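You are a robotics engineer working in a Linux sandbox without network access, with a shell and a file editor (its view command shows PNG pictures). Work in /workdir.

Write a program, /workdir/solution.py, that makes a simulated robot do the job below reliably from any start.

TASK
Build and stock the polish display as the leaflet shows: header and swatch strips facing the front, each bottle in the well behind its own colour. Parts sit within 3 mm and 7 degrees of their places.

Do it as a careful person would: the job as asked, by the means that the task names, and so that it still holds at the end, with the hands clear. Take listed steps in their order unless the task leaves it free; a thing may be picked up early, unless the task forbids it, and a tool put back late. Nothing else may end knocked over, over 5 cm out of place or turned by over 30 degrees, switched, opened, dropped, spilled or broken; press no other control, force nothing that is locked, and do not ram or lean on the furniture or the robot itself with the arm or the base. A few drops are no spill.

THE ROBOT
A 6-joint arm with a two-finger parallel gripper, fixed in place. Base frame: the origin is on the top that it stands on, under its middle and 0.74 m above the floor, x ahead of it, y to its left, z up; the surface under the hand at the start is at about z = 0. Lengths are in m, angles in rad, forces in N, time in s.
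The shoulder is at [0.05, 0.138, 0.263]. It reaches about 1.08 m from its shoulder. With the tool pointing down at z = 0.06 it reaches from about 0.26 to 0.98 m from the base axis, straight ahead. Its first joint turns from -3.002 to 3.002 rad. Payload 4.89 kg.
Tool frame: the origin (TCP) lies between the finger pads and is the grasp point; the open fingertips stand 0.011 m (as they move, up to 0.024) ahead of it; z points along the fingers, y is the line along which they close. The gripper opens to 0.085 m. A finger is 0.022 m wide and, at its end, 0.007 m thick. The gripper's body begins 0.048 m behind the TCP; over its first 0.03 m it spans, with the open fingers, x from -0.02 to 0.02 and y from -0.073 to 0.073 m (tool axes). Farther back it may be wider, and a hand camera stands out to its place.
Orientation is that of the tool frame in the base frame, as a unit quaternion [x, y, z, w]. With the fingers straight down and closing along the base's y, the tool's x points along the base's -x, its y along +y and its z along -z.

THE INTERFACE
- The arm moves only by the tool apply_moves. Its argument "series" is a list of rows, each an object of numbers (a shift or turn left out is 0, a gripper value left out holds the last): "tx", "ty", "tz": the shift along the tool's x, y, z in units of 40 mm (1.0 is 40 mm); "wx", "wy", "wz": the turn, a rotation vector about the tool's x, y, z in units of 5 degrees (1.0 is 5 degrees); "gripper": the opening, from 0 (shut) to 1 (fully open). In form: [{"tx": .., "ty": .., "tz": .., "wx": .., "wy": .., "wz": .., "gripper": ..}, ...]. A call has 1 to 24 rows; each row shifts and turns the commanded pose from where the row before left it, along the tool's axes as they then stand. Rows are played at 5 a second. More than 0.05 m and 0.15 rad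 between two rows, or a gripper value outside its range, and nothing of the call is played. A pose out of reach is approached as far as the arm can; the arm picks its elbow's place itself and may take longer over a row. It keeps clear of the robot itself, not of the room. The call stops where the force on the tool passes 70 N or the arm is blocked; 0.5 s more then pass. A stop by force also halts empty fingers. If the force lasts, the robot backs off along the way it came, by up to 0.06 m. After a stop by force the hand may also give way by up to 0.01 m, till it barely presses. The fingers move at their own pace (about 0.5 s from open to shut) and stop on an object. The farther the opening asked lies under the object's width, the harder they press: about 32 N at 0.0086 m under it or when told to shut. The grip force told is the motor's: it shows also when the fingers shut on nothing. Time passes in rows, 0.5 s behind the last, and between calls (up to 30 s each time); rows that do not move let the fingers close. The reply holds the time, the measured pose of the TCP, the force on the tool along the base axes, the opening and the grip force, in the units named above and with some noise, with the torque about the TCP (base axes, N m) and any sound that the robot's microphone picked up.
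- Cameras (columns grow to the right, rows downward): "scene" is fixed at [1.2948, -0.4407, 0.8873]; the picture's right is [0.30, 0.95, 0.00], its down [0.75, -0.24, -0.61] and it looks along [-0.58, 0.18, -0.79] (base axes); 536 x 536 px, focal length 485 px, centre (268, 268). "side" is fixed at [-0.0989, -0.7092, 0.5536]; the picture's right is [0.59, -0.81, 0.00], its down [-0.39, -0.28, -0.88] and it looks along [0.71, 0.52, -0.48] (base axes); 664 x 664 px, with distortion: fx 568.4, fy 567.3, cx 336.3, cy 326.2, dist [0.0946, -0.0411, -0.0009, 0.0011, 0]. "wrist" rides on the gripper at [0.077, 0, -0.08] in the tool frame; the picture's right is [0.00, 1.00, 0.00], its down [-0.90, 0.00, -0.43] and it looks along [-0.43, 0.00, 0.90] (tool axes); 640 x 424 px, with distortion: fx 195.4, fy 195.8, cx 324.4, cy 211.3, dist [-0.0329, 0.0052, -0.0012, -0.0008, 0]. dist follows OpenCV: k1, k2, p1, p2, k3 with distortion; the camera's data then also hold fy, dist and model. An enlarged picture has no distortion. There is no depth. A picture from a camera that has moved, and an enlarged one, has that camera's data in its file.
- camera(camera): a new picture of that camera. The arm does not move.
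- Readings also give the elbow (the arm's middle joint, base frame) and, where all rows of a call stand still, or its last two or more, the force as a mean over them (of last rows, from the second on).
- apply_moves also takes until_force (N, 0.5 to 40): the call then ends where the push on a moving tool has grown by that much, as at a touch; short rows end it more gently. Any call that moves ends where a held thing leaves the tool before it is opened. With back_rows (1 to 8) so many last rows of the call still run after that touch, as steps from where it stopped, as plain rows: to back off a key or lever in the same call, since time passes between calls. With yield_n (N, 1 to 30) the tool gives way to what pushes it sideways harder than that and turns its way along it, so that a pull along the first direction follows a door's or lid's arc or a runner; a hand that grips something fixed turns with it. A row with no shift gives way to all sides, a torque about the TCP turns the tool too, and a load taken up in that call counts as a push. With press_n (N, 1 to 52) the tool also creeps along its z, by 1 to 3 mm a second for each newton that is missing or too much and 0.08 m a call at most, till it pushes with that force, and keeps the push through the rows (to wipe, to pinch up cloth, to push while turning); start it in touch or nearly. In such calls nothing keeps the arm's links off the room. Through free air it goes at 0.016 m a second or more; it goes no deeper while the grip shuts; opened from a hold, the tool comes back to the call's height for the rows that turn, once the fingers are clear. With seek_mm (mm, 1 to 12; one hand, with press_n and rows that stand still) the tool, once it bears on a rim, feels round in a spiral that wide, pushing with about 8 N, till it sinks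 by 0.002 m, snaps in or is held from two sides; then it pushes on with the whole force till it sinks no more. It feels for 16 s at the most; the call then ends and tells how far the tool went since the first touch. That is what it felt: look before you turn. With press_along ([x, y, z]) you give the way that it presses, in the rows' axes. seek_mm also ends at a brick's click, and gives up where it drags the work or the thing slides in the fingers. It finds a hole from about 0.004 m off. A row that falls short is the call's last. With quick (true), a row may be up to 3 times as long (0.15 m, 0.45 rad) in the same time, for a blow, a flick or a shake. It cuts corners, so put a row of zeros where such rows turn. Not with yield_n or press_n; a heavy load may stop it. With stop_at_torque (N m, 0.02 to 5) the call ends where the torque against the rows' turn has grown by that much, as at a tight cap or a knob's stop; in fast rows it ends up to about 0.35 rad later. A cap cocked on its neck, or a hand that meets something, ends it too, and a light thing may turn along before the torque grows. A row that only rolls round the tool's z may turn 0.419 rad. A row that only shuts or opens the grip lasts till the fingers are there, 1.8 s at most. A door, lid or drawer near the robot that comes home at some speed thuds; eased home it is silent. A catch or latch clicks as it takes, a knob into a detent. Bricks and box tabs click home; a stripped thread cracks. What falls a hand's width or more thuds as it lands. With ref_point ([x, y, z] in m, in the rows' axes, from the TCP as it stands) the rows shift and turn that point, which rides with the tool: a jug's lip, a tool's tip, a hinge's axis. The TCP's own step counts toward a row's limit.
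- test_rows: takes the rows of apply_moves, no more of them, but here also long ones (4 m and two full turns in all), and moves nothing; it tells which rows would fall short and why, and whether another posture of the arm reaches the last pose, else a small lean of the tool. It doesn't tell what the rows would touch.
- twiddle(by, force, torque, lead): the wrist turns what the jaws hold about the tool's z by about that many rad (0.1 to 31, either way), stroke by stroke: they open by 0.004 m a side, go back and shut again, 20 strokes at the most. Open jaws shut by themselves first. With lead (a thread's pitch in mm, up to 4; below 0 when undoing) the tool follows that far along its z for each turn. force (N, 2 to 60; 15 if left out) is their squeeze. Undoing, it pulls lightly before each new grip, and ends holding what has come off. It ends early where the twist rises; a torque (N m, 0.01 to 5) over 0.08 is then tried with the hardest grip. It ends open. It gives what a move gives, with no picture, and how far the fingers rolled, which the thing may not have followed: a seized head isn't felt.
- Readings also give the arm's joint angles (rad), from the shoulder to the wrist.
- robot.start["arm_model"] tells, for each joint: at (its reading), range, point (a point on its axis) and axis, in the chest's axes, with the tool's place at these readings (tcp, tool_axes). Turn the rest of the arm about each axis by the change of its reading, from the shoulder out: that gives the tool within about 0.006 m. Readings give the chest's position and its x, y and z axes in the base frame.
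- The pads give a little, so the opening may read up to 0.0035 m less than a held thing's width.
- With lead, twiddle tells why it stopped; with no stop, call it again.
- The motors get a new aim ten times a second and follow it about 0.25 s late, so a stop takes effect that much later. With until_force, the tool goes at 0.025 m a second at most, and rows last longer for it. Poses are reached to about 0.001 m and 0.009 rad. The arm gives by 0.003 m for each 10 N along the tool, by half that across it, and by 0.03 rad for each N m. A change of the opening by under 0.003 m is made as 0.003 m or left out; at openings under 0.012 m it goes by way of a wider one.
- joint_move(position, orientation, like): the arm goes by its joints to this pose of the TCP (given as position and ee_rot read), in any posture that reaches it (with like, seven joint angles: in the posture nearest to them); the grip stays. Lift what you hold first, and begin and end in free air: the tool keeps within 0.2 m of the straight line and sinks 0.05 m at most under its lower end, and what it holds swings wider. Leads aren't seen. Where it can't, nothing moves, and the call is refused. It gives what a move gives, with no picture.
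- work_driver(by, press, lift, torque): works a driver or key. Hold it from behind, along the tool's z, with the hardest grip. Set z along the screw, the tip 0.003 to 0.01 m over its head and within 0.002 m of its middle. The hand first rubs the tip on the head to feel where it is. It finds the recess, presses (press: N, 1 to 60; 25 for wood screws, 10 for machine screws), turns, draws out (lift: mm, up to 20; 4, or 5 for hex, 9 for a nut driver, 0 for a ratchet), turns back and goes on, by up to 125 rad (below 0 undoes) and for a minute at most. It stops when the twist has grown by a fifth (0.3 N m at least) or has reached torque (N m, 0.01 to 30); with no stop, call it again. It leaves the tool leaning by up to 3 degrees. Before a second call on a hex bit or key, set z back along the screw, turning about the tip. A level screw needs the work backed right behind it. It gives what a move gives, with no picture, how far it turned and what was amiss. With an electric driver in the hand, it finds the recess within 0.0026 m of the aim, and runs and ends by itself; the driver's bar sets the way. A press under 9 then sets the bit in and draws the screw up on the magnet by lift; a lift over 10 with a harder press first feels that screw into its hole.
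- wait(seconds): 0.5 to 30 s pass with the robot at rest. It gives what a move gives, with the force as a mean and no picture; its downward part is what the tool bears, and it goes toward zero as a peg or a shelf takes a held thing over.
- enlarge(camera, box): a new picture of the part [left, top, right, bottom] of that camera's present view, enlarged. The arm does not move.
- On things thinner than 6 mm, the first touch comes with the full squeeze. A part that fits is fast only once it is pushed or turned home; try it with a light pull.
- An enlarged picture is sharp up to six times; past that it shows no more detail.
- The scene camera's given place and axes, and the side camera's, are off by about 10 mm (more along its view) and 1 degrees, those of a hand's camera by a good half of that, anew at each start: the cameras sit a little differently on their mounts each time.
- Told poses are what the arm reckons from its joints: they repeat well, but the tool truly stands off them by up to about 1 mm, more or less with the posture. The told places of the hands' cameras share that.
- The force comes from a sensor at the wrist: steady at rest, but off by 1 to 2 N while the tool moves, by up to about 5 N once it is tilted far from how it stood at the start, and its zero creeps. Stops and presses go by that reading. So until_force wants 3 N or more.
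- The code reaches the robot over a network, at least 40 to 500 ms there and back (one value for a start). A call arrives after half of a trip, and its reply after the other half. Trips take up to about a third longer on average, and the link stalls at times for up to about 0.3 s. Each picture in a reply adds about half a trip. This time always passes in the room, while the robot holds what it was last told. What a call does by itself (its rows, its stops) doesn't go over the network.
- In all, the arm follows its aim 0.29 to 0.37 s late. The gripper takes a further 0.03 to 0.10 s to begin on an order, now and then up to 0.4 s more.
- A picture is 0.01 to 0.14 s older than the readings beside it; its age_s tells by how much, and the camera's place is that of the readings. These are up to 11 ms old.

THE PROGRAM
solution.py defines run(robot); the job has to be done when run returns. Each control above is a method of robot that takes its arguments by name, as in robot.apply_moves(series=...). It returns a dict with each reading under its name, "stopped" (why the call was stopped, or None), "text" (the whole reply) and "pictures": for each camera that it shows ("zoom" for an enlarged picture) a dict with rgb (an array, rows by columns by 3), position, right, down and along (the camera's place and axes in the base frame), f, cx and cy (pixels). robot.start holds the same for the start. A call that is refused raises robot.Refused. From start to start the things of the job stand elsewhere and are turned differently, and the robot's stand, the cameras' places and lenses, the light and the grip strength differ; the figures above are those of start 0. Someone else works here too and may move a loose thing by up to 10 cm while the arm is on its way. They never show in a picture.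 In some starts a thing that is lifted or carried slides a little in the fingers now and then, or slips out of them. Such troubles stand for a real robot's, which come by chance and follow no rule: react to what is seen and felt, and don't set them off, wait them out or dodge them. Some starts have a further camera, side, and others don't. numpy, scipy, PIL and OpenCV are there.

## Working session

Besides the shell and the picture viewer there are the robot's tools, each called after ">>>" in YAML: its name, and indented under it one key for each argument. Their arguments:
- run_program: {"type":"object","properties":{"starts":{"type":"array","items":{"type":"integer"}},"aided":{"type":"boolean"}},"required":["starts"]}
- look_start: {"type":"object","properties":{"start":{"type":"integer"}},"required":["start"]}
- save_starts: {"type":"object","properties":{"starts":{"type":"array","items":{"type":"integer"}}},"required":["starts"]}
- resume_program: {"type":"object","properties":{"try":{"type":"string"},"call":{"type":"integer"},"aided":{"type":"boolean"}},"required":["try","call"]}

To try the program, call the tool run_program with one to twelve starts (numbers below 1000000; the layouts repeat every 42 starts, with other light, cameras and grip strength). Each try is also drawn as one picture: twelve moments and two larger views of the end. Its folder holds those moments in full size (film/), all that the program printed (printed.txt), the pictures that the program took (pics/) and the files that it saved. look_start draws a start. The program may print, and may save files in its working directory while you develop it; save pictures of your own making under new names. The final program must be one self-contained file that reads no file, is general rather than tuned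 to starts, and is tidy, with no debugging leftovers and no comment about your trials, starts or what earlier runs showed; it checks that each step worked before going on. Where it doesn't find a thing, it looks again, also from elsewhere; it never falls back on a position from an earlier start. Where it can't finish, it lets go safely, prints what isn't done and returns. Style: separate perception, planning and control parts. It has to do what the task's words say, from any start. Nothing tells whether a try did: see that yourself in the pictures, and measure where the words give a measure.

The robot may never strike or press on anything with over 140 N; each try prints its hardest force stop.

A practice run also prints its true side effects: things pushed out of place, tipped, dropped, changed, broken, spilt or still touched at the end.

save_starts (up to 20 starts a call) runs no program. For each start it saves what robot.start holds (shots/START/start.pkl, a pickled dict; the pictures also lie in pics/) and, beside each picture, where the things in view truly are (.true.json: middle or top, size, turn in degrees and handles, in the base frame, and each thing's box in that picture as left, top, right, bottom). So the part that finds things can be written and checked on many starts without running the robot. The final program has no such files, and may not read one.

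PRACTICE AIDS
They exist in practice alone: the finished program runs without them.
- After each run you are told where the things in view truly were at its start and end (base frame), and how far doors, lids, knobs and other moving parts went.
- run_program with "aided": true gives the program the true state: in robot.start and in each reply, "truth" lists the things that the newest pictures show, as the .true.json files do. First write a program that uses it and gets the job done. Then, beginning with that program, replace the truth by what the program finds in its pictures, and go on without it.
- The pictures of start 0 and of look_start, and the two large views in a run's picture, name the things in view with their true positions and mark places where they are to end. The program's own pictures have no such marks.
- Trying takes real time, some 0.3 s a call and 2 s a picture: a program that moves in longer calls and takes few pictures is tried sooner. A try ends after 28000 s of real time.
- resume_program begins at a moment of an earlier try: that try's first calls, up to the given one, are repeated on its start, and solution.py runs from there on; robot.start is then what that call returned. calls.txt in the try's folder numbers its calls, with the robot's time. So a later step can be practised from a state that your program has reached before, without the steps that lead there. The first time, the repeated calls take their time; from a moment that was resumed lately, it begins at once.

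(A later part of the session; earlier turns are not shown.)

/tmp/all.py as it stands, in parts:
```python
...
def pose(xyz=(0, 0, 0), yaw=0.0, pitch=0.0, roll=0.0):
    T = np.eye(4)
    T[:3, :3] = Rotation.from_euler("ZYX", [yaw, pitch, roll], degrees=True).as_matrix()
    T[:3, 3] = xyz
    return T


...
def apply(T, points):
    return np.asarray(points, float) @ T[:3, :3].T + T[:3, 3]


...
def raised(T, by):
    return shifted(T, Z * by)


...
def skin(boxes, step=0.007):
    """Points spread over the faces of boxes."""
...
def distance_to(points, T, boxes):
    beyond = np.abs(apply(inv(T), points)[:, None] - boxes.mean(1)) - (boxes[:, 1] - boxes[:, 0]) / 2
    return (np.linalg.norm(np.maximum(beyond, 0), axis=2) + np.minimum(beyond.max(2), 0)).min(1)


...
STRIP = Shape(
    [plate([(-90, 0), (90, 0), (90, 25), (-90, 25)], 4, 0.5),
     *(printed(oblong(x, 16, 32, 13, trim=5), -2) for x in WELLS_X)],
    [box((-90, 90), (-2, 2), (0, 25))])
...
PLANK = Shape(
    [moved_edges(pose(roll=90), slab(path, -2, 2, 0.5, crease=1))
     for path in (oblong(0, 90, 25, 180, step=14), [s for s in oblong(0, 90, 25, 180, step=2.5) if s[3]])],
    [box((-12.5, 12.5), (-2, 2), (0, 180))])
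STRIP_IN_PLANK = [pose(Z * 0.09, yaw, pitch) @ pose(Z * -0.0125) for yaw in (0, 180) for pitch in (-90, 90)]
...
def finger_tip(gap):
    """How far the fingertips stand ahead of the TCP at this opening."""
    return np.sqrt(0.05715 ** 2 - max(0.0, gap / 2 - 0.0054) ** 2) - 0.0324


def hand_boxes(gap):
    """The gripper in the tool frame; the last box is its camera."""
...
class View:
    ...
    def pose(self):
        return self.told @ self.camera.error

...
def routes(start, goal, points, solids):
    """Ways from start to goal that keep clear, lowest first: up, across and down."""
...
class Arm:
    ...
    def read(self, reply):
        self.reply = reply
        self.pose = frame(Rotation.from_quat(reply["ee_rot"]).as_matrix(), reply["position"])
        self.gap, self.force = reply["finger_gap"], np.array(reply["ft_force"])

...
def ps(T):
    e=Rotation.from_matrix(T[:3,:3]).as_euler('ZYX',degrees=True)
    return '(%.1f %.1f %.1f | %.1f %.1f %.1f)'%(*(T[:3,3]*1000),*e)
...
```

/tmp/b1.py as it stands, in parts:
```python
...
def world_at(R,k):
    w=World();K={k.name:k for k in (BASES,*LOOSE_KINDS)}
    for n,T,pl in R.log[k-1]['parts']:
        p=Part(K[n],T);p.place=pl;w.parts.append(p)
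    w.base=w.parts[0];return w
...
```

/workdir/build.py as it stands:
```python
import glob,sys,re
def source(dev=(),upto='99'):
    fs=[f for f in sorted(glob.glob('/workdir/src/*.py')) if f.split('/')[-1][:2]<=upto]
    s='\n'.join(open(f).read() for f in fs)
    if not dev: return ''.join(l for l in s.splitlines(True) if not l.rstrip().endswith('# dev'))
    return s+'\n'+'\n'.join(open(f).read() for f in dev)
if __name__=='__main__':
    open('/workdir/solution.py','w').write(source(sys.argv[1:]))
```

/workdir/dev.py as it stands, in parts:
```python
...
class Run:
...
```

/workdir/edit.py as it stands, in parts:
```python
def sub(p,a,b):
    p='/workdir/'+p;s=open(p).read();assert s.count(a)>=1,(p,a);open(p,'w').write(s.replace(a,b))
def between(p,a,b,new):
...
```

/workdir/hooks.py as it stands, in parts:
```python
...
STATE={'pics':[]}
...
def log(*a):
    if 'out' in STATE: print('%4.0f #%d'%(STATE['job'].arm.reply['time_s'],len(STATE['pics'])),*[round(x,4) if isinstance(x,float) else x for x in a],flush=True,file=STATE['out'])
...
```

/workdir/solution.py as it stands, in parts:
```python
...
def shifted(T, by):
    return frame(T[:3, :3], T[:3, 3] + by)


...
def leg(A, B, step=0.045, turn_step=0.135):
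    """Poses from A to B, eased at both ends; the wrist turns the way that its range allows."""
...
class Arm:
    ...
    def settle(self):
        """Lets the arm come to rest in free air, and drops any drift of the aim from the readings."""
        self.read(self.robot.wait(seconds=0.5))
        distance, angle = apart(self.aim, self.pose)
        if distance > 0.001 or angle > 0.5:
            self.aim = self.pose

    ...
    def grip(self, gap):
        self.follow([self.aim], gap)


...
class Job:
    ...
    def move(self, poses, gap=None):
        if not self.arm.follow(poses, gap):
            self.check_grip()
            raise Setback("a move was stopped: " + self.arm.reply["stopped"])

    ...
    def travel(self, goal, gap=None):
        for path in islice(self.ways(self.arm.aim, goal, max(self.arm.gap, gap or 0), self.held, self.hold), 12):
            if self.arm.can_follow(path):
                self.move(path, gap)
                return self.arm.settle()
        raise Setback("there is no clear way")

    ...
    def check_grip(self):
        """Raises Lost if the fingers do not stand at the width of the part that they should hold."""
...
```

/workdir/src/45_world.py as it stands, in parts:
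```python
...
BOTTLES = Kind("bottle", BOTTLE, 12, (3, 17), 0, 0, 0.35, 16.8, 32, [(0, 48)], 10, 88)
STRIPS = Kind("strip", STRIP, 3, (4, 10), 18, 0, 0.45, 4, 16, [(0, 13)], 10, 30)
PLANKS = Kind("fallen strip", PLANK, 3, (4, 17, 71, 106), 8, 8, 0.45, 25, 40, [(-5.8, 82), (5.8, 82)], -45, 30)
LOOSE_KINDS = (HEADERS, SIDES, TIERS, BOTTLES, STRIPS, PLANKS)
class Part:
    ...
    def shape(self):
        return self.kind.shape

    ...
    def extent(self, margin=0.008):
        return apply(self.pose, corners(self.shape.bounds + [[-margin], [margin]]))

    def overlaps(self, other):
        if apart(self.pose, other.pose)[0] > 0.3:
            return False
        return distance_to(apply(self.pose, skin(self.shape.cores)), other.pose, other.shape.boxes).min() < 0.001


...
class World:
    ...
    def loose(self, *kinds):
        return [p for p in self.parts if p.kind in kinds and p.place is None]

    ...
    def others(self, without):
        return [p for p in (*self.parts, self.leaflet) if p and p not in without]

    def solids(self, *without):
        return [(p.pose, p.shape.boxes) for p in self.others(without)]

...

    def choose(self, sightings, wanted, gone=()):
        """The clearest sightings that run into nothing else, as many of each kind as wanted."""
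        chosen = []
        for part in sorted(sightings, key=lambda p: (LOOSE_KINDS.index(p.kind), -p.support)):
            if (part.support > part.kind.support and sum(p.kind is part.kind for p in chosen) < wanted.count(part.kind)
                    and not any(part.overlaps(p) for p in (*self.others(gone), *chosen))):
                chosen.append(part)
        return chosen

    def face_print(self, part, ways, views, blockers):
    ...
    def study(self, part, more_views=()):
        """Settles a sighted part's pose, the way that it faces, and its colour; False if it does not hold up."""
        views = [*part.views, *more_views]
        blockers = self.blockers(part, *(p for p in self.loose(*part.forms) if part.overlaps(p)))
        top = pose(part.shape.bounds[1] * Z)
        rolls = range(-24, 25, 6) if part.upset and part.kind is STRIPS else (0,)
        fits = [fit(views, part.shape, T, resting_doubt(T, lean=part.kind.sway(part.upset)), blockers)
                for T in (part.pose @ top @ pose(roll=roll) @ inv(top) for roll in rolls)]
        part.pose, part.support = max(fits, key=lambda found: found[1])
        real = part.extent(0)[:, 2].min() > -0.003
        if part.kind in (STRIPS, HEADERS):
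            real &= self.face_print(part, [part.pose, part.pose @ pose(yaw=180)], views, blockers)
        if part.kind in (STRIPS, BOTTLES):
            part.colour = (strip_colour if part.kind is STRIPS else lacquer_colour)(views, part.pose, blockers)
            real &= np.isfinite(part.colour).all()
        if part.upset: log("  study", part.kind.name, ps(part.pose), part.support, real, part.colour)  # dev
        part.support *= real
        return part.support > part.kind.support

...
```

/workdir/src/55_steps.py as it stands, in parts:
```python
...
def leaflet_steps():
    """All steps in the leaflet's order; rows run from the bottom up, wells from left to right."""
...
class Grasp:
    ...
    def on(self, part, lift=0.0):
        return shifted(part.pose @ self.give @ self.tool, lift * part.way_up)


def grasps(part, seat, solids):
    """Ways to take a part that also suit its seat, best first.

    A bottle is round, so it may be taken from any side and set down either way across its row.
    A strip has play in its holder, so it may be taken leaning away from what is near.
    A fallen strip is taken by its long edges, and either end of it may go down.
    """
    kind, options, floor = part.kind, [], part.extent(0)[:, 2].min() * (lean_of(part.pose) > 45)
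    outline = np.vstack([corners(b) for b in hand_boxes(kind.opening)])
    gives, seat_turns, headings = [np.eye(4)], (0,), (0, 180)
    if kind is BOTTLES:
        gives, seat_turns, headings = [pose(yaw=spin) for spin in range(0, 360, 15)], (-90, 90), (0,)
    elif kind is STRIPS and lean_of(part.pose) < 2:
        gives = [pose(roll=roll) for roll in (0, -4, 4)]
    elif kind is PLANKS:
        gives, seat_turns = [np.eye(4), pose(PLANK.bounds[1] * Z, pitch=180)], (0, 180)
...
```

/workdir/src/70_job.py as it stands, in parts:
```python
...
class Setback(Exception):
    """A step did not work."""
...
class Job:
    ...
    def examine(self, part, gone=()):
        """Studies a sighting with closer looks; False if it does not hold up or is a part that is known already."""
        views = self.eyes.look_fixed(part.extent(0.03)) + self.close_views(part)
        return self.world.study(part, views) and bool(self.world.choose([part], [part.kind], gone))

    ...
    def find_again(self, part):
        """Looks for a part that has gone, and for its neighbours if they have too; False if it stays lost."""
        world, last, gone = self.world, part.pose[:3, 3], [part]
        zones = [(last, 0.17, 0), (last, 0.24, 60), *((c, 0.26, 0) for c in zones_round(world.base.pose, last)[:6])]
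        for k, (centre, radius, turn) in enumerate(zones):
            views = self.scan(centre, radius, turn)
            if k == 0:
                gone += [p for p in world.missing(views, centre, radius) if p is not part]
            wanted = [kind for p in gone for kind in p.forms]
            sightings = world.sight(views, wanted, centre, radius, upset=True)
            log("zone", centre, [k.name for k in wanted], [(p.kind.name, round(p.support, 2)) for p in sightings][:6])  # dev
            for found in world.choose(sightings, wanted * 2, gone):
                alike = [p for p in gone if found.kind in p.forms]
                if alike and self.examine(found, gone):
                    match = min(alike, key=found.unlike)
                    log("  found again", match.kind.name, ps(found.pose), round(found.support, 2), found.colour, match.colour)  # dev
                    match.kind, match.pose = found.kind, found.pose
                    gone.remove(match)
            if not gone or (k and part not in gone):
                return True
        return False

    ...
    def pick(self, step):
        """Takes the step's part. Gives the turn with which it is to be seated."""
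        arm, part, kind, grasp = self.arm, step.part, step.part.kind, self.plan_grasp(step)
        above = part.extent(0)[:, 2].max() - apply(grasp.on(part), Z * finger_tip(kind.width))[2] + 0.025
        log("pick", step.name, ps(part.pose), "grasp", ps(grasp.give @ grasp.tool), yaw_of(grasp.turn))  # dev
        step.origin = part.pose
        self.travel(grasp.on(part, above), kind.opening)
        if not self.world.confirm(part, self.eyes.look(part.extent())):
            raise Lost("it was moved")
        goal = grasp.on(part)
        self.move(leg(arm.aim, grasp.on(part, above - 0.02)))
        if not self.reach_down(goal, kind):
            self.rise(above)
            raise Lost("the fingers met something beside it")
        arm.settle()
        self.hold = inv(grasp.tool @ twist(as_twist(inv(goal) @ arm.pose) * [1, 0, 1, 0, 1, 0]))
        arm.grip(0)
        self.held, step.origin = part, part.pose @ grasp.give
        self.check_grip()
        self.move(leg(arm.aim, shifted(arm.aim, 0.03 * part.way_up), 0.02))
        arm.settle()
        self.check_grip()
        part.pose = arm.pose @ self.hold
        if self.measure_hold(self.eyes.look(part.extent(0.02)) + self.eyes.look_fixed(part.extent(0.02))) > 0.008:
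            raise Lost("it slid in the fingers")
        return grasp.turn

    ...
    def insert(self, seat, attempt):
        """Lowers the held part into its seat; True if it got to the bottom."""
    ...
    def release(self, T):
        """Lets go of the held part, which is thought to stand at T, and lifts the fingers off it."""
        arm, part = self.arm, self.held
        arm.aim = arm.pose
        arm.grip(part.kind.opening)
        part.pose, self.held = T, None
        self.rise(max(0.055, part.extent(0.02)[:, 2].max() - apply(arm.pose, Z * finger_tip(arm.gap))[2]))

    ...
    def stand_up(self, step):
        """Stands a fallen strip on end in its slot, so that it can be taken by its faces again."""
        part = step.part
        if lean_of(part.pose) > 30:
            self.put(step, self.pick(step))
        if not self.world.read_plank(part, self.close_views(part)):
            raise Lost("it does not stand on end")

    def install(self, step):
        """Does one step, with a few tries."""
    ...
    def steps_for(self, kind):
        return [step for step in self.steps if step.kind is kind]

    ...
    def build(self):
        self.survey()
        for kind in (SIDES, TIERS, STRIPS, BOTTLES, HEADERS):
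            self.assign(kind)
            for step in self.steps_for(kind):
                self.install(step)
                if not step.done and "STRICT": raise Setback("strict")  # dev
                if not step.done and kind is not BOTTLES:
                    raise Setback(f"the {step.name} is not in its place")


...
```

View /tmp/m_020_start4_86.png

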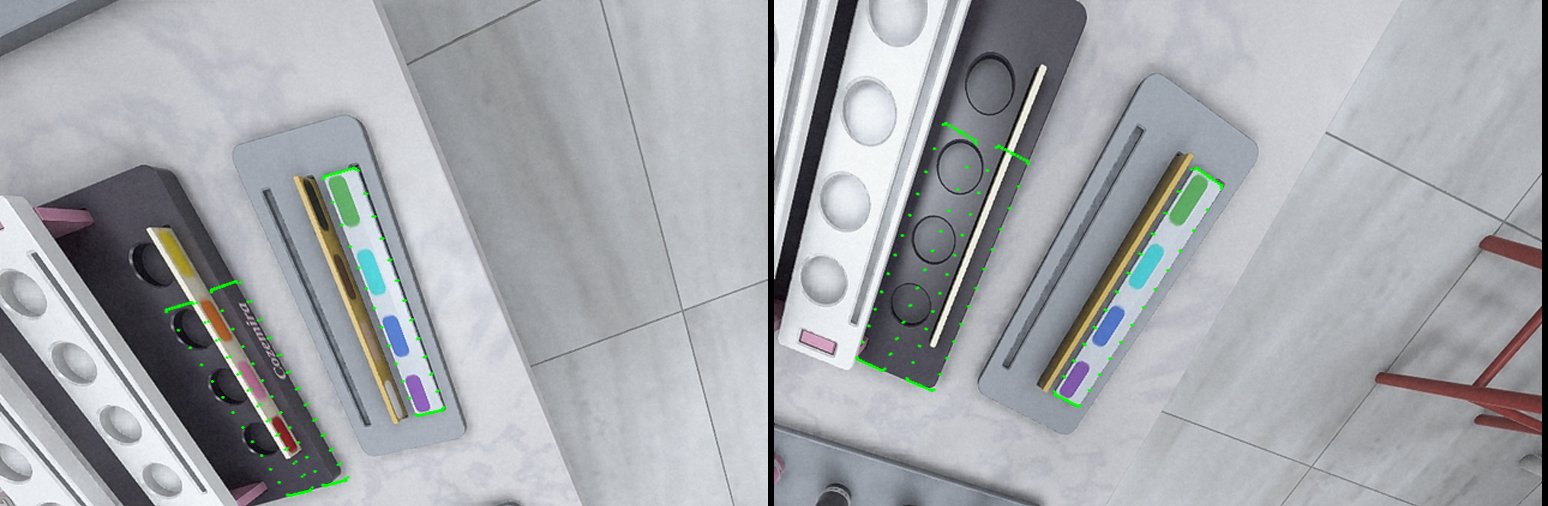

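```bash
cd /workdir && cp -r src /tmp/src_021 && cat > /tmp/e6.py <<'EOF'
import sys;sys.path.insert(0,'/workdir')
from edit import *
sub('src/45_world.py','''        return distance_to(apply(self.pose, skin(self.shape.cores)), other.pose, other.shape.boxes).min() < 0.001
''','''        gap = distance_to(apply(self.pose, skin(self.shape.cores)), other.pose, other.shape.boxes).min()
        return gap < (-0.001 if self.kind is PLANKS else 0.001)

    @property
    def foot(self):
        """The height of its lowest corner."""
        return self.extent(0)[:, 2].min()

    @property
    def top(self):
        return self.extent(0)[:, 2].max()
''')
sub('src/45_world.py','8, 8, 0.45, 25, 40,','8, 8, 0.55, 25, 34,')
sub('src/45_world.py','''            if (part.support > part.kind.support and sum(p.kind is part.kind for p in chosen) < wanted.count(part.kind)
                    and not any(part.overlaps(p) for p in (*self.others(gone), *chosen))):
                chosen.append(part)
        return chosen
''','''            if (sum(p.kind is part.kind for p in chosen) < wanted.count(part.kind) and self.admits(part)
                    and not any(part.overlaps(p) for p in chosen)):
                chosen.append(part)
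        return chosen
''')
sub('src/45_world.py','''    def choose(self, sightings, wanted, gone=()):
''','''    def admits(self, part, gone=()):
        """Whether a sighting is clear enough and runs into neither the table nor a part that is still there."""
        return (part.support > part.kind.support and part.foot > -0.003
                and not any(part.overlaps(p) for p in self.others(gone)))

    def choose(self, sightings, wanted):
''')
sub('src/45_world.py','''        real = part.extent(0)[:, 2].min() > -0.003
''','''        real = True
''')
sub('src/70_job.py','bool(self.world.choose([part], [part.kind], gone))','self.world.admits(part, gone)')
sub('src/70_job.py','''            for found in world.choose(sightings, wanted * 2, gone):
                alike = [p for p in gone if found.kind in p.forms]
                if alike and self.examine(found, gone):
                    match = min(alike, key=found.unlike)
''','''            likely = (found for found in sorted(sightings, key=lambda p: -p.support)
                      if any(found.kind in p.forms for p in gone) and world.admits(found, gone))
            for found in islice(likely, 2 + len(gone)):
                if self.examine(found, gone):
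                    match = min((p for p in gone if found.kind in p.forms), key=found.unlike)
''')
sub('src/70_job.py','part.extent(0)[:, 2].max() - apply(grasp.on(part)','part.top - apply(grasp.on(part)')
sub('src/70_job.py','max(0.055, part.extent(0.02)[:, 2].max() - apply','max(0.055, part.top + 0.02 - apply')
sub('src/55_steps.py','part.extent(0)[:, 2].min() * (lean_of','part.foot * (lean_of')
sub('src/70_job.py','''            for step in self.steps_for(kind):
                self.install(step)
                if not step.done and "STRICT": raise Setback("strict")  # dev
                if not step.done and kind is not BOTTLES:
                    raise Setback(f"the {step.name} is not in its place")
''','''            for step in self.steps_for(kind) * 2:
                if not step.done:
                    self.install(step)
            if not all(step.done for step in self.steps_for(kind)): raise Setback("strict")  # dev
            if kind is not BOTTLES and not all(step.done for step in self.steps_for(kind)):
                raise Setback(f"not every {kind.name} is in its place")
''')
sub('src/70_job.py','''        part = step.part
        for _ in range(7):
''','''        part, step.failures = step.part, 0
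        for _ in range(6):
''')
EOF
python /tmp/e6.py && cat > /tmp/c3.py <<'EOF'
exec(open('/tmp/b1.py').read().split("if __name__")[0])
for name,K,T,row,gonegold in (('020_start4',86,pose((.6977,-.4177,.0115),-97,0,90),1,0),('020_start4',86,pose((.6977,-.4177,.0115),-97,0,90),1,1),('018_start5',70,pose((.7168,-.2514,.0222),-91.3,0,90),0,0)):
    R=Run(name);w=world_at(R,K)
    p=max(w.loose(STRIPS),key=lambda p:p.pose[2,3]);p.kind=PLANKS;p.pose=T
    if gonegold: w.parts.remove(w.loose(STRIPS)[0])
    seat=w.base.pose@leaflet_steps()[4+row].place
    t=time.time();gs=list(islice(grasps(p,seat,w.solids(p)),6));print(name,len(gs),'%.1fs'%(time.time()-t))
    for g in gs:
        over=raised(seat@g.turn@g.tool,0.035);hold=inv(g.tool)
        pts=np.vstack([skin(hand_boxes(0.025),0.012),apply(hold,skin(PLANK.boxes,0.012))])
        r=next(routes(g.on(p,0.035),over,pts,w.solids(p)),None)
        print('  tool at pick',ps(g.on(p)),'tips',apply(g.on(p),Z*finger_tip(.025))*1000,'seat',ps(seat@g.turn@g.tool),r and len(r))
    # stood on end
    g=gs[0] if gs else None
    if g:
      for W in STRIP_IN_PLANK:
        p.kind=STRIPS;p.pose=seat@g.turn@W
        t=time.time();hs=list(islice(grasps(p,seat,w.solids(p)),3));print('  on end',ps(p.pose),len(hs),'%.1fs'%(time.time()-t))
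        for h in hs:
            over=raised(seat@h.turn@h.tool,0.035);hold=inv(h.tool)
            pts=np.vstack([skin(hand_boxes(0.004),0.012),apply(hold,skin(STRIP.boxes,0.012))])
            r=next(routes(h.on(p,0.035),over,pts,w.solids(p)),None)
            print('     pick',ps(h.on(p)),'seat',ps(seat@h.tool),r and len(r))
EOF
python /tmp/c3.py
```

```text
020_start4 4 0.1s
  tool at pick (591.5 -404.7 34.5 | -7.00 -45.00 180.00) tips [ 608.59 -406.76   17.3 ] seat (623.2 -201.6 168.3 | 86.75 44.97 -179.98) 35
  tool at pick (591.5 -404.7 34.5 | 173.00 45.00 180.00) tips [ 608.59 -406.76   17.3 ] seat (623.2 -201.6 168.3 | -93.25 -44.97 179.98) 35
  tool at pick (625.2 -408.8 34.5 | 173.00 -45.00 -180.00) tips [ 608.15 -406.7    17.3 ] seat (623.2 -201.6 168.3 | 86.75 44.97 -179.98) 34
  tool at pick (625.2 -408.8 34.5 | -7.00 45.00 180.00) tips [ 608.15 -406.7    17.3 ] seat (623.2 -201.6 168.3 | -93.25 -44.97 179.98) 59
  on end (634.3 -225.2 151.3 | -70.10 -89.97 66.84) 3 0.1s
     pick (594.4 -222.9 159.8 | 176.66 69.99 179.92) seat (630.3 -225.0 101.3 | 176.74 -20.01 179.97) 21
     pick (594.3 -222.9 161.8 | 176.68 64.99 179.94) seat (632.3 -225.1 101.4 | 176.75 -25.01 179.97) 22
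     pick (594.5 -223.0 163.7 | 176.69 59.99 179.95) seat (634.2 -225.2 101.2 | 176.75 -30.01 179.97) 22
  on end (609.4 -223.8 151.3 | 109.90 89.97 113.16) 3 0.1s
     pick (649.4 -226.1 161.8 | -3.21 65.01 -179.94) seat (611.4 -223.9 101.4 | -3.28 -24.99 -179.97) 22
     pick (649.2 -226.1 163.7 | -3.22 60.01 -179.95) seat (609.5 -223.8 101.3 | -3.28 -29.99 -179.97) 22
     pick (648.9 -226.1 165.5 | -3.23 55.01 -179.95) seat (607.7 -223.7 100.9 | -3.28 -34.99 -179.97) 22
  on end (609.4 -223.8 151.3 | -70.10 -89.97 -113.16) 3 0.1s
     pick (649.4 -226.1 161.8 | -3.21 65.01 -179.94) seat (632.3 -225.1 101.4 | 176.75 -25.01 179.97) 45
     pick (649.2 -226.1 163.7 | -3.22 60.01 -179.95) seat (634.2 -225.2 101.2 | 176.75 -30.01 179.97) 45
     pick (648.9 -226.1 165.5 | -3.23 55.01 -179.95) seat (636.0 -225.3 100.9 | 176.75 -35.01 179.97) 45
  on end (634.3 -225.2 151.3 | 109.90 89.97 -66.84) 3 0.1s
     pick (594.4 -222.9 159.8 | 176.66 69.99 179.92) seat (613.4 -224.0 101.3 | -3.27 -19.99 -179.97) 45
     pick (594.3 -222.9 161.8 | 176.68 64.99 179.94) seat (611.4 -223.9 101.4 | -3.28 -24.99 -179.97) 45
     pick (594.5 -223.0 163.7 | 176.69 59.99 179.95) seat (609.5 -223.8 101.3 | -3.28 -29.99 -179.97) 45
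020_start4 4 0.1s
  tool at pick (591.5 -404.7 34.5 | -7.00 -45.00 180.00) tips [ 608.59 -406.76   17.3 ] seat (623.2 -201.6 168.3 | 86.75 44.97 -179.98) 35
  tool at pick (591.5 -404.7 34.5 | 173.00 45.00 180.00) tips [ 608.59 -406.76   17.3 ] seat (623.2 -201.6 168.3 | -93.25 -44.97 179.98) 35
  tool at pick (625.2 -408.8 34.5 | 173.00 -45.00 -180.00) tips [ 608.15 -406.7    17.3 ] seat (623.2 -201.6 168.3 | 86.75 44.97 -179.98) 34
  tool at pick (625.2 -408.8 34.5 | -7.00 45.00 180.00) tips [ 608.15 -406.7    17.3 ] seat (623.2 -201.6 168.3 | -93.25 -44.97 179.98) 59
  on end (634.3 -225.2 151.3 | -70.10 -89.97 66.84) 3 0.1s
     pick (594.4 -222.9 159.8 | 176.66 69.99 179.92) seat (630.3 -225.0 101.3 | 176.74 -20.01 179.97) 21
     pick (594.3 -222.9 161.8 | 176.68 64.99 179.94) seat (632.3 -225.1 101.4 | 176.75 -25.01 179.97) 22
     pick (594.5 -223.0 163.7 | 176.69 59.99 179.95) seat (634.2 -225.2 101.2 | 176.75 -30.01 179.97) 22
  on end (609.4 -223.8 151.3 | 109.90 89.97 113.16) 3 0.1s
     pick (649.4 -226.1 161.8 | -3.21 65.01 -179.94) seat (611.4 -223.9 101.4 | -3.28 -24.99 -179.97) 22
     pick (649.2 -226.1 163.7 | -3.22 60.01 -179.95) seat (609.5 -223.8 101.3 | -3.28 -29.99 -179.97) 22
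     pick (648.9 -226.1 165.5 | -3.23 55.01 -179.95) seat (607.7 -223.7 100.9 | -3.28 -34.99 -179.97) 22
  on end (609.4 -223.8 151.3 | -70.10 -89.97 -113.16) 3 0.1s
     pick (649.4 -226.1 161.8 | -3.21 65.01 -179.94) seat (632.3 -225.1 101.4 | 176.75 -25.01 179.97) 45
     pick (649.2 -226.1 163.7 | -3.22 60.01 -179.95) seat (634.2 -225.2 101.2 | 176.75 -30.01 179.97) 45
     pick (648.9 -226.1 165.5 | -3.23 55.01 -179.95) seat (636.0 -225.3 100.9 | 176.75 -35.01 179.97) 45
  on end (634.3 -225.2 151.3 | 109.90 89.97 -66.84) 3 0.2s
     pick (594.4 -222.9 159.8 | 176.66 69.99 179.92) seat (613.4 -224.0 101.3 | -3.27 -19.99 -179.97) 45
     pick (594.3 -222.9 161.8 | 176.68 64.99 179.94) seat (611.4 -223.9 101.4 | -3.28 -24.99 -179.97) 45
     pick (594.5 -223.0 163.7 | 176.69 59.99 179.95) seat (609.5 -223.8 101.3 | -3.28 -29.99 -179.97) 45
018_start5 0 0.1s
```

```bash
cd /workdir && cat > hooks3.py <<'EOF'
def AFTER_SURVEY(job):
    mode=STATE['mode'];target,where=mode%3,mode//3
    log('HOOK drop strip',target,'where',where)
    pick,assign=job.pick,job.assign
    def dropping(step):
        turn=pick(step)
        if step is job.steps[4+target] and not STATE.get('dropped'):
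            STATE['dropped']=True;a=job.arm;B=job.world.base.pose
            if where==0: job.move(leg(a.aim,shifted(a.aim,-0.014*B[:3,1])))
            elif where==1: job.move(leg(a.aim,shifted(a.aim,0.014*B[:3,1])))
            else: job.travel(shifted(raised(step.seat(B)@turn@inv(job.hold),0.03),0.006*B[:3,1]))
            a.settle();a.grip(0.02);a.grip(0);job.check_grip()
        return turn
    def upto(kind):
        if kind is BOTTLES: raise Setback('strips only')
        assign(kind)
    job.pick,job.assign=dropping,upto
_DEV=DEV
def DEV(job,robot):
    STATE['mode']=int(robot.start['pictures']['scene']['rgb'].sum())%9
    return _DEV(job,robot)
EOF
python - <<'EOF'
import pickle,glob
for f in sorted(glob.glob('/workdir/shots/*/start.pkl'),key=lambda f:int(f.split('/')[-2])):
    s=pickle.load(open(f,'rb'));print(f.split('/')[-2],int(s['pictures']['scene']['rgb'].sum())%9,end=' | ')
EOF
python build.py hooks.py hooks3.py; python -m pyflakes solution.py 2>&1 | head; grep -h "HOOK" runs/020*/log.txt | head -20; ls runs | tail -30
```

```text
0 1 | 1 0 | 2 0 | 4 7 | 5 6 | 6 8 | 7 8 | 8 3 | 9 0 | 10 1 | 11 2 | 12 5 | 13 1 | 14 6 | 15 8 | 16 7 | 17 3 | 18 7 | 19 8 | 20 4 | 21 7 | 22 5 | 23 6 | 24 3 | 25 3 | 26 6 | 27 6 | 28 2 | 29 8 | 30 1 | 31 6 | 32 7 | 33 5 | 34 3 | 35 2 | 36 1 | 37 7 | 38 1 | 39 5 | 42 2 | 45 4 | 51 0 | 59 7 | 84 8 | 87 5 | 
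python3.13: No module named pyflakes
   0 #0 HOOK no side camera
 100 #24 HOOK displaced belief of base
   0 #0 HOOK no side camera
   0 #0 HOOK no side camera
 149 #32 HOOK displaced belief of base
   0 #0 HOOK no side camera
  99 #24 HOOK displaced belief of base
   0 #0 HOOK no side camera
 140 #29 HOOK displaced belief of base
 118 #28 HOOK displaced belief of base
017_start21
017_start33
018_start1
018_start2
018_start33
018_start4
018_start5
018_start6
018_start7
018_start8
019_start1
019_start13
019_start21
019_start29
019_start30
019_start33
019_start4
019_start5
019_start6
019_start7
019_start8
019_start9
020_start13
020_start16
020_start18
020_start21
020_start25
020_start29
020_start4
020_start7
```

>>> run_program:
  starts: [1,10,11,17,20,12,14,32]
  aided: true

```text
start 1: the program ran to its end; ended at 742 s after 555 calls; force stops 0; side effects: none; picture: runs/021_start1/film.png
truly, at the start (base frame, m): display base middle [0.573, -0.257, 0.01], turned -1.0 degrees; stepped side middle [0.882, -0.258, 0.061], turned -3.0 degrees; display tier middle [0.941, -0.481, 0.023], turned 12.0 degrees; stepped side middle [0.978, -0.317, 0.061], turned -3.0 degrees; display tier middle [0.924, -0.381, 0.023], turned -3.0 degrees; header panel middle [0.935, -0.209, 0.065], turned -3.0 degrees; red lacquer bottle middle [0.173, -0.24, 0.042], turned 10.0 degrees; pink lacquer bottle middle [0.327, -0.214, 0.042], turned 10.0 degrees; orange lacquer bottle middle [0.287, -0.44, 0.042], turned 10.0 degrees; yellow lacquer bottle middle [0.197, -0.382, 0.042], turned 10.0 degrees; cream swatch strip middle [0.573, -0.41, 0.017], turned 4.0 degrees; purple lacquer bottle middle [0.363, -0.427, 0.042], turned 10.0 degrees; blue lacquer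 bottle middle [0.274, -0.369, 0.042], turned 10.0 degrees; teal lacquer bottle middle [0.185, -0.311, 0.042], turned 10.0 degrees; green lacquer bottle middle [0.262, -0.298, 0.042], turned 10.0 degrees; silver swatch strip middle [0.578, -0.478, 0.017], turned 4.0 degrees
truly, at the end (base frame, m): display base middle [0.573, -0.257, 0.01], turned -1.0 degrees; stepped side middle [0.462, -0.228, 0.063], turned 89.0 degrees; display tier middle [0.575, -0.211, 0.097], turned -1.0 degrees; stepped side middle [0.686, -0.231, 0.063], turned 89.0 degrees; display tier middle [0.574, -0.268, 0.062], turned -1.0 degrees; header panel middle [0.935, -0.209, 0.065], turned -3.0 degrees; red lacquer bottle middle [0.173, -0.24, 0.042], turned 10.0 degrees; pink lacquer bottle middle [0.327, -0.214, 0.042], turned 10.0 degrees; orange lacquer bottle middle [0.287, -0.44, 0.042], turned 10.0 degrees; yellow lacquer bottle middle [0.197, -0.382, 0.042], turned 10.0 degrees; cream swatch strip middle [0.572, -0.342, 0.025], turned -1.0 degrees; purple lacquer bottle middle [0.363, -0.427, 0.042], turned 10.0 degrees; blue lacquer bottle middle [0.274, -0.369, 0.042], turned 10.0 degrees; teal lacquer bottle middle [0.185, -0.311, 0.042], turned 10.0 degrees; green lacquer bottle middle [0.262, -0.298, 0.042], turned 10.0 degrees; silver swatch strip middle [0.572, -0.301, 0.022], turned -1.0 degrees
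middle strip: it is not in the fingers
middle strip: it was moved
middle strip: it was moved
middle strip: it is not in the fingers
middle strip: it is not in the fingers
middle strip: it is not in the fingers
middle strip: it is not in the fingers
middle strip: it is not in the fingers
middle strip: it is not in the fingers
middle strip: it is not in the fingers
middle strip: it is not in the fingers
middle strip: it is not in the fingers
Stopped: strict
Not done: middle strip

start 10: the program ran to its end; ended at 689 s after 506 calls; force stops 0; side effects: none; picture: runs/021_start10/film.png
truly, at the start (base frame, m): display base middle [0.636, -0.26, 0.01], turned -5.0 degrees; stepped side middle [0.897, -0.263, 0.061], turned -6.0 degrees; display tier middle [0.927, -0.47, 0.023], turned -6.0 degrees; stepped side middle [0.991, -0.325, 0.061], turned -6.0 degrees; display tier middle [0.935, -0.387, 0.023], turned -6.0 degrees; header panel middle [0.952, -0.215, 0.065], turned -6.0 degrees; red lacquer bottle middle [0.23, -0.229, 0.042], turned -4.0 degrees; pink lacquer bottle middle [0.386, -0.24, 0.042], turned -4.0 degrees; orange lacquer bottle middle [0.292, -0.45, 0.042], turned -4.0 degrees; yellow lacquer bottle middle [0.22, -0.372, 0.042], turned -4.0 degrees; cream swatch strip middle [0.642, -0.409, 0.017], turned 4.0 degrees; purple lacquer bottle middle [0.37, -0.456, 0.042], turned -4.0 degrees; blue lacquer bottle middle [0.298, -0.378, 0.042], turned -4.0 degrees; teal lacquer bottle middle [0.225, -0.301, 0.042], turned -4.0 degrees; green lacquer bottle middle [0.303, -0.306, 0.042], turned -4.0 degrees; silver swatch strip middle [0.647, -0.477, 0.017], turned 4.0 degrees
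truly, at the end (base frame, m): display base middle [0.636, -0.26, 0.01], turned -5.0 degrees; stepped side middle [0.527, -0.223, 0.063], turned 85.0 degrees; display tier middle [0.641, -0.215, 0.097], turned -5.0 degrees; stepped side middle [0.75, -0.242, 0.063], turned 85.0 degrees; display tier middle [0.636, -0.271, 0.062], turned -5.0 degrees; header panel middle [0.952, -0.215, 0.065], turned -6.0 degrees; red lacquer bottle middle [0.23, -0.229, 0.042], turned -4.0 degrees; pink lacquer bottle middle [0.386, -0.24, 0.042], turned -4.0 degrees; orange lacquer bottle middle [0.292, -0.45, 0.042], turned -4.0 degrees; yellow lacquer bottle middle [0.22, -0.372, 0.042], turned -4.0 degrees; cream swatch strip middle [0.63, -0.345, 0.025], turned -5.0 degrees; purple lacquer bottle middle [0.37, -0.456, 0.042], turned -4.0 degrees; blue lacquer bottle middle [0.298, -0.378, 0.042], turned -4.0 degrees; teal lacquer bottle middle [0.225, -0.301, 0.042], turned -4.0 degrees; green lacquer bottle middle [0.303, -0.306, 0.042], turned -4.0 degrees; silver swatch strip middle [0.635, -0.29, 0.074], turned -5.0 degrees
left side: it is not in the fingers
right side: it is not in the fingers
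middle strip: it is not in the fingers
middle strip: it is not in the fingers
middle strip: there is no clear way
middle strip: there is no clear way
Stopped: strips only
Not done: bottle 1 of the bottom row

start 11: the program ran to its end; ended at 510 s after 387 calls; force stops 0; side effects: none; picture: runs/021_start11/film.png
truly, at the start (base frame, m): display base middle [0.612, -0.155, 0.01], turned -2.0 degrees; stepped side middle [0.845, -0.164, 0.061], turned 4.0 degrees; display tier middle [0.909, -0.363, 0.023], turned 4.0 degrees; stepped side middle [0.949, -0.21, 0.061], turned 4.0 degrees; display tier middle [0.903, -0.28, 0.023], turned 4.0 degrees; header panel middle [0.891, -0.107, 0.065], turned 4.0 degrees; red lacquer bottle middle [0.177, -0.136, 0.042], turned -4.0 degrees; pink lacquer bottle middle [0.317, -0.161, 0.042], turned 119.0 degrees; orange lacquer bottle middle [0.239, -0.357, 0.042], turned -4.0 degrees; yellow lacquer bottle middle [0.166, -0.279, 0.042], turned -4.0 degrees; cream swatch strip middle [0.599, -0.303, 0.017], turned 6.0 degrees; purple lacquer bottle middle [0.316, -0.363, 0.042], turned -4.0 degrees; blue lacquer bottle middle [0.244, -0.285, 0.042], turned -4.0 degrees; teal lacquer bottle middle [0.172, -0.208, 0.042], turned -4.0 degrees; green lacquer bottle middle [0.249, -0.213, 0.042], turned -4.0 degrees; silver swatch strip middle [0.606, -0.37, 0.017], turned 6.0 degrees
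truly, at the end (base frame, m): display base middle [0.612, -0.155, 0.01], turned -2.0 degrees; stepped side middle [0.501, -0.124, 0.063], turned 88.0 degrees; display tier middle [0.614, -0.11, 0.097], turned -2.0 degrees; stepped side middle [0.725, -0.131, 0.063], turned 88.0 degrees; display tier middle [0.613, -0.166, 0.062], turned -2.0 degrees; header panel middle [0.891, -0.107, 0.065], turned 4.0 degrees; red lacquer bottle middle [0.177, -0.136, 0.042], turned -4.0 degrees; pink lacquer bottle middle [0.317, -0.161, 0.042], turned 119.0 degrees; orange lacquer bottle middle [0.239, -0.357, 0.042], turned -4.0 degrees; yellow lacquer bottle middle [0.166, -0.279, 0.042], turned -4.0 degrees; cream swatch strip middle [0.61, -0.24, 0.025], turned -2.0 degrees; purple lacquer bottle middle [0.316, -0.363, 0.042], turned -4.0 degrees; blue lacquer bottle middle [0.244, -0.285, 0.042], turned -4.0 degrees; teal lacquer bottle middle [0.172, -0.208, 0.042], turned -4.0 degrees; green lacquer bottle middle [0.249, -0.213, 0.042], turned -4.0 degrees; silver swatch strip middle [0.613, -0.185, 0.074], turned -2.0 degrees
top strip: it is not in the fingers
top strip: there is no clear way
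Stopped: strips only
Not done: bottle 1 of the bottom row

start 17: the program ran to its end; ended at 617 s after 497 calls; force stops 0; side effects: none; picture: runs/021_start17/film.png
truly, at the start (base frame, m): display base middle [0.502, 0.149, 0.01], turned 47.0 degrees; stepped side middle [0.732, 0.371, 0.061], turned 45.0 degrees; display tier middle [0.91, 0.262, 0.023], turned 45.0 degrees; stepped side middle [0.84, 0.404, 0.061], turned 45.0 degrees; display tier middle [0.852, 0.321, 0.023], turned 45.0 degrees; header panel middle [0.73, 0.444, 0.065], turned 45.0 degrees; red lacquer bottle middle [0.219, -0.119, 0.042], turned 43.0 degrees; pink lacquer bottle middle [0.333, -0.013, 0.042], turned 43.0 degrees; orange lacquer bottle middle [0.424, -0.224, 0.042], turned 43.0 degrees; yellow lacquer bottle middle [0.317, -0.224, 0.042], turned 43.0 degrees; cream swatch strip middle [0.645, 0.079, 0.017], turned 46.0 degrees; purple lacquer bottle middle [0.481, -0.171, 0.042], turned 43.0 degrees; blue lacquer bottle middle [0.375, -0.171, 0.042], turned 43.0 degrees; teal lacquer bottle middle [0.268, -0.172, 0.042], turned 43.0 degrees; green lacquer bottle middle [0.325, -0.118, 0.042], turned 43.0 degrees; silver swatch strip middle [0.694, 0.032, 0.017], turned 46.0 degrees
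truly, at the end (base frame, m): display base middle [0.502, 0.149, 0.01], turned 47.0 degrees; stepped side middle [0.405, 0.086, 0.063], turned 137.0 degrees; display tier middle [0.469, 0.181, 0.097], turned 47.0 degrees; stepped side middle [0.558, 0.25, 0.063], turned 137.0 degrees; display tier middle [0.51, 0.142, 0.062], turned 47.0 degrees; header panel middle [0.73, 0.444, 0.065], turned 45.0 degrees; red lacquer bottle middle [0.219, -0.119, 0.042], turned 43.0 degrees; pink lacquer bottle middle [0.333, -0.013, 0.042], turned 43.0 degrees; orange lacquer bottle middle [0.424, -0.224, 0.042], turned 43.0 degrees; yellow lacquer bottle middle [0.317, -0.224, 0.042], turned 43.0 degrees; cream swatch strip middle [0.625, 0.099, 0.002], turned 45.0 degrees; purple lacquer bottle middle [0.481, -0.171, 0.042], turned 43.0 degrees; blue lacquer bottle middle [0.375, -0.171, 0.042], turned 43.0 degrees; teal lacquer bottle middle [0.268, -0.172, 0.042], turned 43.0 degrees; green lacquer bottle middle [0.325, -0.118, 0.042], turned 43.0 degrees; silver swatch strip middle [0.524, 0.129, 0.074], turned 47.0 degrees
bottom strip: it is not in the fingers
bottom strip: it is not in the fingers
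bottom strip: the fingers met something beside it
bottom strip: the fingers met something beside it
bottom strip: the fingers met something beside it
bottom strip: the fingers met something beside it
top strip: the fingers met something beside it
bottom strip: it is not in the fingers
bottom strip: it is not in the fingers
bottom strip: it is not in the fingers
bottom strip: it is not in the fingers
bottom strip: it is not in the fingers
bottom strip: it is not in the fingers
Stopped: strict
Not done: bottom strip

start 20: the program ran to its end; ended at 1460 s after 1004 calls; force stops 0; side effects: none; picture: runs/021_start20/film.png
truly, at the start (base frame, m): display base middle [0.58, -0.228, 0.01], turned 0.0 degrees; stepped side middle [0.871, -0.204, 0.061], turned -1.0 degrees; display tier middle [0.918, -0.408, 0.023], turned -1.0 degrees; stepped side middle [0.97, -0.258, 0.061], turned -1.0 degrees; display tier middle [0.867, -0.321, 0.023], turned 177.0 degrees; header panel middle [0.922, -0.152, 0.065], turned -1.0 degrees; red lacquer bottle middle [0.211, -0.166, 0.042], turned -1.0 degrees; pink lacquer bottle middle [0.367, -0.168, 0.042], turned -1.0 degrees; orange lacquer bottle middle [0.286, -0.383, 0.042], turned -1.0 degrees; yellow lacquer bottle middle [0.209, -0.31, 0.042], turned -1.0 degrees; cream swatch strip middle [0.59, -0.359, 0.017], turned 0.0 degrees; purple lacquer bottle middle [0.364, -0.384, 0.042], turned -1.0 degrees; blue lacquer bottle middle [0.287, -0.311, 0.042], turned -1.0 degrees; teal lacquer bottle middle [0.21, -0.238, 0.042], turned -1.0 degrees; green lacquer bottle middle [0.288, -0.239, 0.042], turned -1.0 degrees; silver swatch strip middle [0.59, -0.427, 0.017], turned 0.0 degrees
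truly, at the end (base frame, m): display base middle [0.58, -0.228, 0.01], turned 0.0 degrees; stepped side middle [0.468, -0.201, 0.063], turned 90.0 degrees; display tier middle [0.58, -0.182, 0.097], turned 0.0 degrees; stepped side middle [0.692, -0.199, 0.063], turned 90.0 degrees; display tier middle [0.58, -0.239, 0.062], turned 0.0 degrees; header panel middle [0.922, -0.152, 0.065], turned -1.0 degrees; red lacquer bottle middle [0.211, -0.166, 0.042], turned -1.0 degrees; pink lacquer bottle middle [0.367, -0.168, 0.042], turned -1.0 degrees; orange lacquer bottle middle [0.286, -0.383, 0.042], turned -1.0 degrees; yellow lacquer bottle middle [0.209, -0.31, 0.042], turned -1.0 degrees; cream swatch strip middle [0.581, -0.313, 0.025], turned 0.0 degrees; purple lacquer bottle middle [0.364, -0.384, 0.042], turned -1.0 degrees; blue lacquer bottle middle [0.287, -0.311, 0.042], turned -1.0 degrees; teal lacquer bottle middle [0.21, -0.238, 0.042], turned -1.0 degrees; green lacquer bottle middle [0.288, -0.239, 0.042], turned -1.0 degrees; silver swatch strip middle [0.581, -0.245, 0.15], turned 90.0 degrees
middle strip: it is not in the fingers
middle strip: it was moved
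middle strip: it was moved
Stopped: strict
Not done: middle strip

start 12: the program ran to its end; ended at 849 s after 507 calls; force stops 0; side effects: none; picture: runs/021_start12/film.png
truly, at the start (base frame, m): display base middle [0.563, -0.276, 0.01], turned 0.0 degrees; stepped side middle [0.827, -0.25, 0.061], turned 0.0 degrees; display tier middle [0.864, -0.48, 0.023], turned 6.0 degrees; stepped side middle [0.928, -0.303, 0.061], turned 0.0 degrees; display tier middle [0.878, -0.37, 0.023], turned 0.0 degrees; header panel middle [0.877, -0.197, 0.065], turned 0.0 degrees; red lacquer bottle middle [0.168, -0.244, 0.042], turned 3.0 degrees; pink lacquer bottle middle [0.324, -0.236, 0.042], turned 3.0 degrees; orange lacquer bottle middle [0.258, -0.456, 0.042], turned 3.0 degrees; yellow lacquer bottle middle [0.176, -0.388, 0.042], turned 3.0 degrees; cream swatch strip middle [0.59, -0.409, 0.017], turned 0.0 degrees; purple lacquer bottle middle [0.336, -0.451, 0.042], turned 3.0 degrees; blue lacquer bottle middle [0.254, -0.384, 0.042], turned 3.0 degrees; teal lacquer bottle middle [0.172, -0.316, 0.042], turned 3.0 degrees; green lacquer bottle middle [0.25, -0.312, 0.042], turned 3.0 degrees; silver swatch strip middle [0.59, -0.477, 0.017], turned 0.0 degrees
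truly, at the end (base frame, m): display base middle [0.563, -0.276, 0.01], turned 0.0 degrees; stepped side middle [0.451, -0.249, 0.063], turned 91.0 degrees; display tier middle [0.563, -0.23, 0.097], turned 0.0 degrees; stepped side middle [0.675, -0.247, 0.063], turned 91.0 degrees; display tier middle [0.564, -0.286, 0.062], turned 0.0 degrees; header panel middle [0.877, -0.197, 0.065], turned 0.0 degrees; red lacquer bottle middle [0.168, -0.244, 0.042], turned 3.0 degrees; pink lacquer bottle middle [0.324, -0.236, 0.042], turned 3.0 degrees; orange lacquer bottle middle [0.258, -0.456, 0.042], turned 3.0 degrees; yellow lacquer bottle middle [0.176, -0.388, 0.042], turned 3.0 degrees; cream swatch strip middle [0.589, -0.386, 0.01], turned 0.0 degrees; purple lacquer bottle middle [0.336, -0.451, 0.042], turned 3.0 degrees; blue lacquer bottle middle [0.254, -0.384, 0.042], turned 3.0 degrees; teal lacquer bottle middle [0.172, -0.316, 0.042], turned 3.0 degrees; green lacquer bottle middle [0.25, -0.312, 0.042], turned 3.0 degrees; silver swatch strip middle [0.565, -0.304, 0.074], turned 1.0 degrees
bottom strip: it is not in the fingers
bottom strip: it is not in the fingers
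bottom strip: it is not in the fingers
bottom strip: it is not in the fingers
bottom strip: it is not in the fingers
bottom strip: it is not in the fingers
top strip: it was moved
bottom strip: it is not in the fingers
bottom strip: it is not in the fingers
bottom strip: it is not in the fingers
bottom strip: it is not in the fingers
bottom strip: it is not in the fingers
bottom strip: it is not in the fingers
Stopped: strict
Not done: bottom strip

start 14: the program ran to its end; ended at 464 s after 285 calls; force stops 0; side effects: none; picture: runs/021_start14/film.png
truly, at the start (base frame, m): display base middle [0.664, -0.213, 0.01], turned -6.0 degrees; stepped side middle [0.931, -0.22, 0.061], turned 6.0 degrees; display tier middle [1.002, -0.417, 0.023], turned 6.0 degrees; stepped side middle [1.036, -0.262, 0.061], turned 6.0 degrees; display tier middle [0.993, -0.334, 0.023], turned 6.0 degrees; header panel middle [0.976, -0.162, 0.065], turned 6.0 degrees; red lacquer bottle middle [0.294, -0.183, 0.042], turned -5.0 degrees; pink lacquer bottle middle [0.45, -0.195, 0.042], turned -5.0 degrees; orange lacquer bottle middle [0.355, -0.404, 0.042], turned -5.0 degrees; yellow lacquer bottle middle [0.283, -0.326, 0.042], turned -5.0 degrees; cream swatch strip middle [0.684, -0.361, 0.017], turned -1.0 degrees; purple lacquer bottle middle [0.432, -0.41, 0.042], turned -5.0 degrees; blue lacquer bottle middle [0.36, -0.332, 0.042], turned -5.0 degrees; teal lacquer bottle middle [0.288, -0.254, 0.042], turned -5.0 degrees; green lacquer bottle middle [0.366, -0.26, 0.042], turned -5.0 degrees; silver swatch strip middle [0.683, -0.429, 0.017], turned -1.0 degrees
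truly, at the end (base frame, m): display base middle [0.664, -0.213, 0.01], turned -6.0 degrees; stepped side middle [0.556, -0.174, 0.063], turned 84.0 degrees; display tier middle [0.668, -0.167, 0.097], turned -6.0 degrees; stepped side middle [0.778, -0.196, 0.063], turned 84.0 degrees; display tier middle [0.664, -0.223, 0.062], turned -6.0 degrees; header panel middle [0.976, -0.162, 0.065], turned 6.0 degrees; red lacquer bottle middle [0.294, -0.183, 0.042], turned -5.0 degrees; pink lacquer bottle middle [0.45, -0.195, 0.042], turned -5.0 degrees; orange lacquer bottle middle [0.355, -0.404, 0.042], turned -5.0 degrees; yellow lacquer bottle middle [0.283, -0.326, 0.042], turned -5.0 degrees; cream swatch strip middle [0.656, -0.291, 0.033], turned -6.0 degrees; purple lacquer bottle middle [0.432, -0.41, 0.042], turned -5.0 degrees; blue lacquer bottle middle [0.36, -0.332, 0.042], turned -5.0 degrees; teal lacquer bottle middle [0.288, -0.254, 0.042], turned -5.0 degrees; green lacquer bottle middle [0.366, -0.26, 0.042], turned -5.0 degrees; silver swatch strip middle [0.662, -0.242, 0.074], turned -6.0 degrees
bottom strip: it is not in the fingers
Stopped: strips only
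Not done: bottle 1 of the bottom row

start 32: the program ran to its end; ended at 1087 s after 577 calls; force stops 0; side effects: none; picture: runs/021_start32/film.png
truly, at the start (base frame, m): display base middle [0.571, -0.243, 0.01], turned 1.0 degrees; stepped side middle [0.863, -0.25, 0.061], turned -8.0 degrees; display tier middle [0.882, -0.459, 0.023], turned -8.0 degrees; stepped side middle [0.954, -0.318, 0.061], turned -8.0 degrees; display tier middle [0.919, -0.375, 0.023], turned 163.0 degrees; header panel middle [0.92, -0.205, 0.065], turned -8.0 degrees; red lacquer bottle middle [0.179, -0.232, 0.042], turned 4.0 degrees; pink lacquer bottle middle [0.332, -0.231, 0.042], turned 100.0 degrees; orange lacquer bottle middle [0.271, -0.442, 0.042], turned 4.0 degrees; yellow lacquer bottle middle [0.188, -0.375, 0.042], turned 4.0 degrees; cream swatch strip middle [0.574, -0.411, 0.017], turned -7.0 degrees; purple lacquer bottle middle [0.349, -0.437, 0.042], turned 4.0 degrees; blue lacquer bottle middle [0.266, -0.37, 0.042], turned 4.0 degrees; teal lacquer bottle middle [0.184, -0.303, 0.042], turned 4.0 degrees; green lacquer bottle middle [0.261, -0.298, 0.042], turned 4.0 degrees; silver swatch strip middle [0.566, -0.478, 0.017], turned -7.0 degrees
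truly, at the end (base frame, m): display base middle [0.571, -0.243, 0.01], turned 1.0 degrees; stepped side middle [0.458, -0.217, 0.063], turned 91.0 degrees; display tier middle [0.57, -0.197, 0.097], turned 1.0 degrees; stepped side middle [0.682, -0.213, 0.063], turned 91.0 degrees; display tier middle [0.572, -0.253, 0.062], turned 1.0 degrees; header panel middle [0.92, -0.205, 0.065], turned -8.0 degrees; red lacquer bottle middle [0.179, -0.232, 0.042], turned 4.0 degrees; pink lacquer bottle middle [0.332, -0.231, 0.042], turned 100.0 degrees; orange lacquer bottle middle [0.271, -0.442, 0.042], turned 4.0 degrees; yellow lacquer bottle middle [0.188, -0.375, 0.042], turned 4.0 degrees; cream swatch strip middle [0.572, -0.327, 0.025], turned 1.0 degrees; purple lacquer bottle middle [0.349, -0.437, 0.042], turned 4.0 degrees; blue lacquer bottle middle [0.266, -0.37, 0.042], turned 4.0 degrees; teal lacquer bottle middle [0.184, -0.303, 0.042], turned 4.0 degrees; green lacquer bottle middle [0.261, -0.298, 0.042], turned 4.0 degrees; silver swatch strip middle [0.572, -0.272, 0.074], turned 1.0 degrees
bottom strip: it is not in the fingers
middle strip: it is not in the fingers
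middle strip: it is not in the fingers
middle strip: it slid in the fingers
Stopped: strips only
Not done: bottle 1 of the bottom row
```

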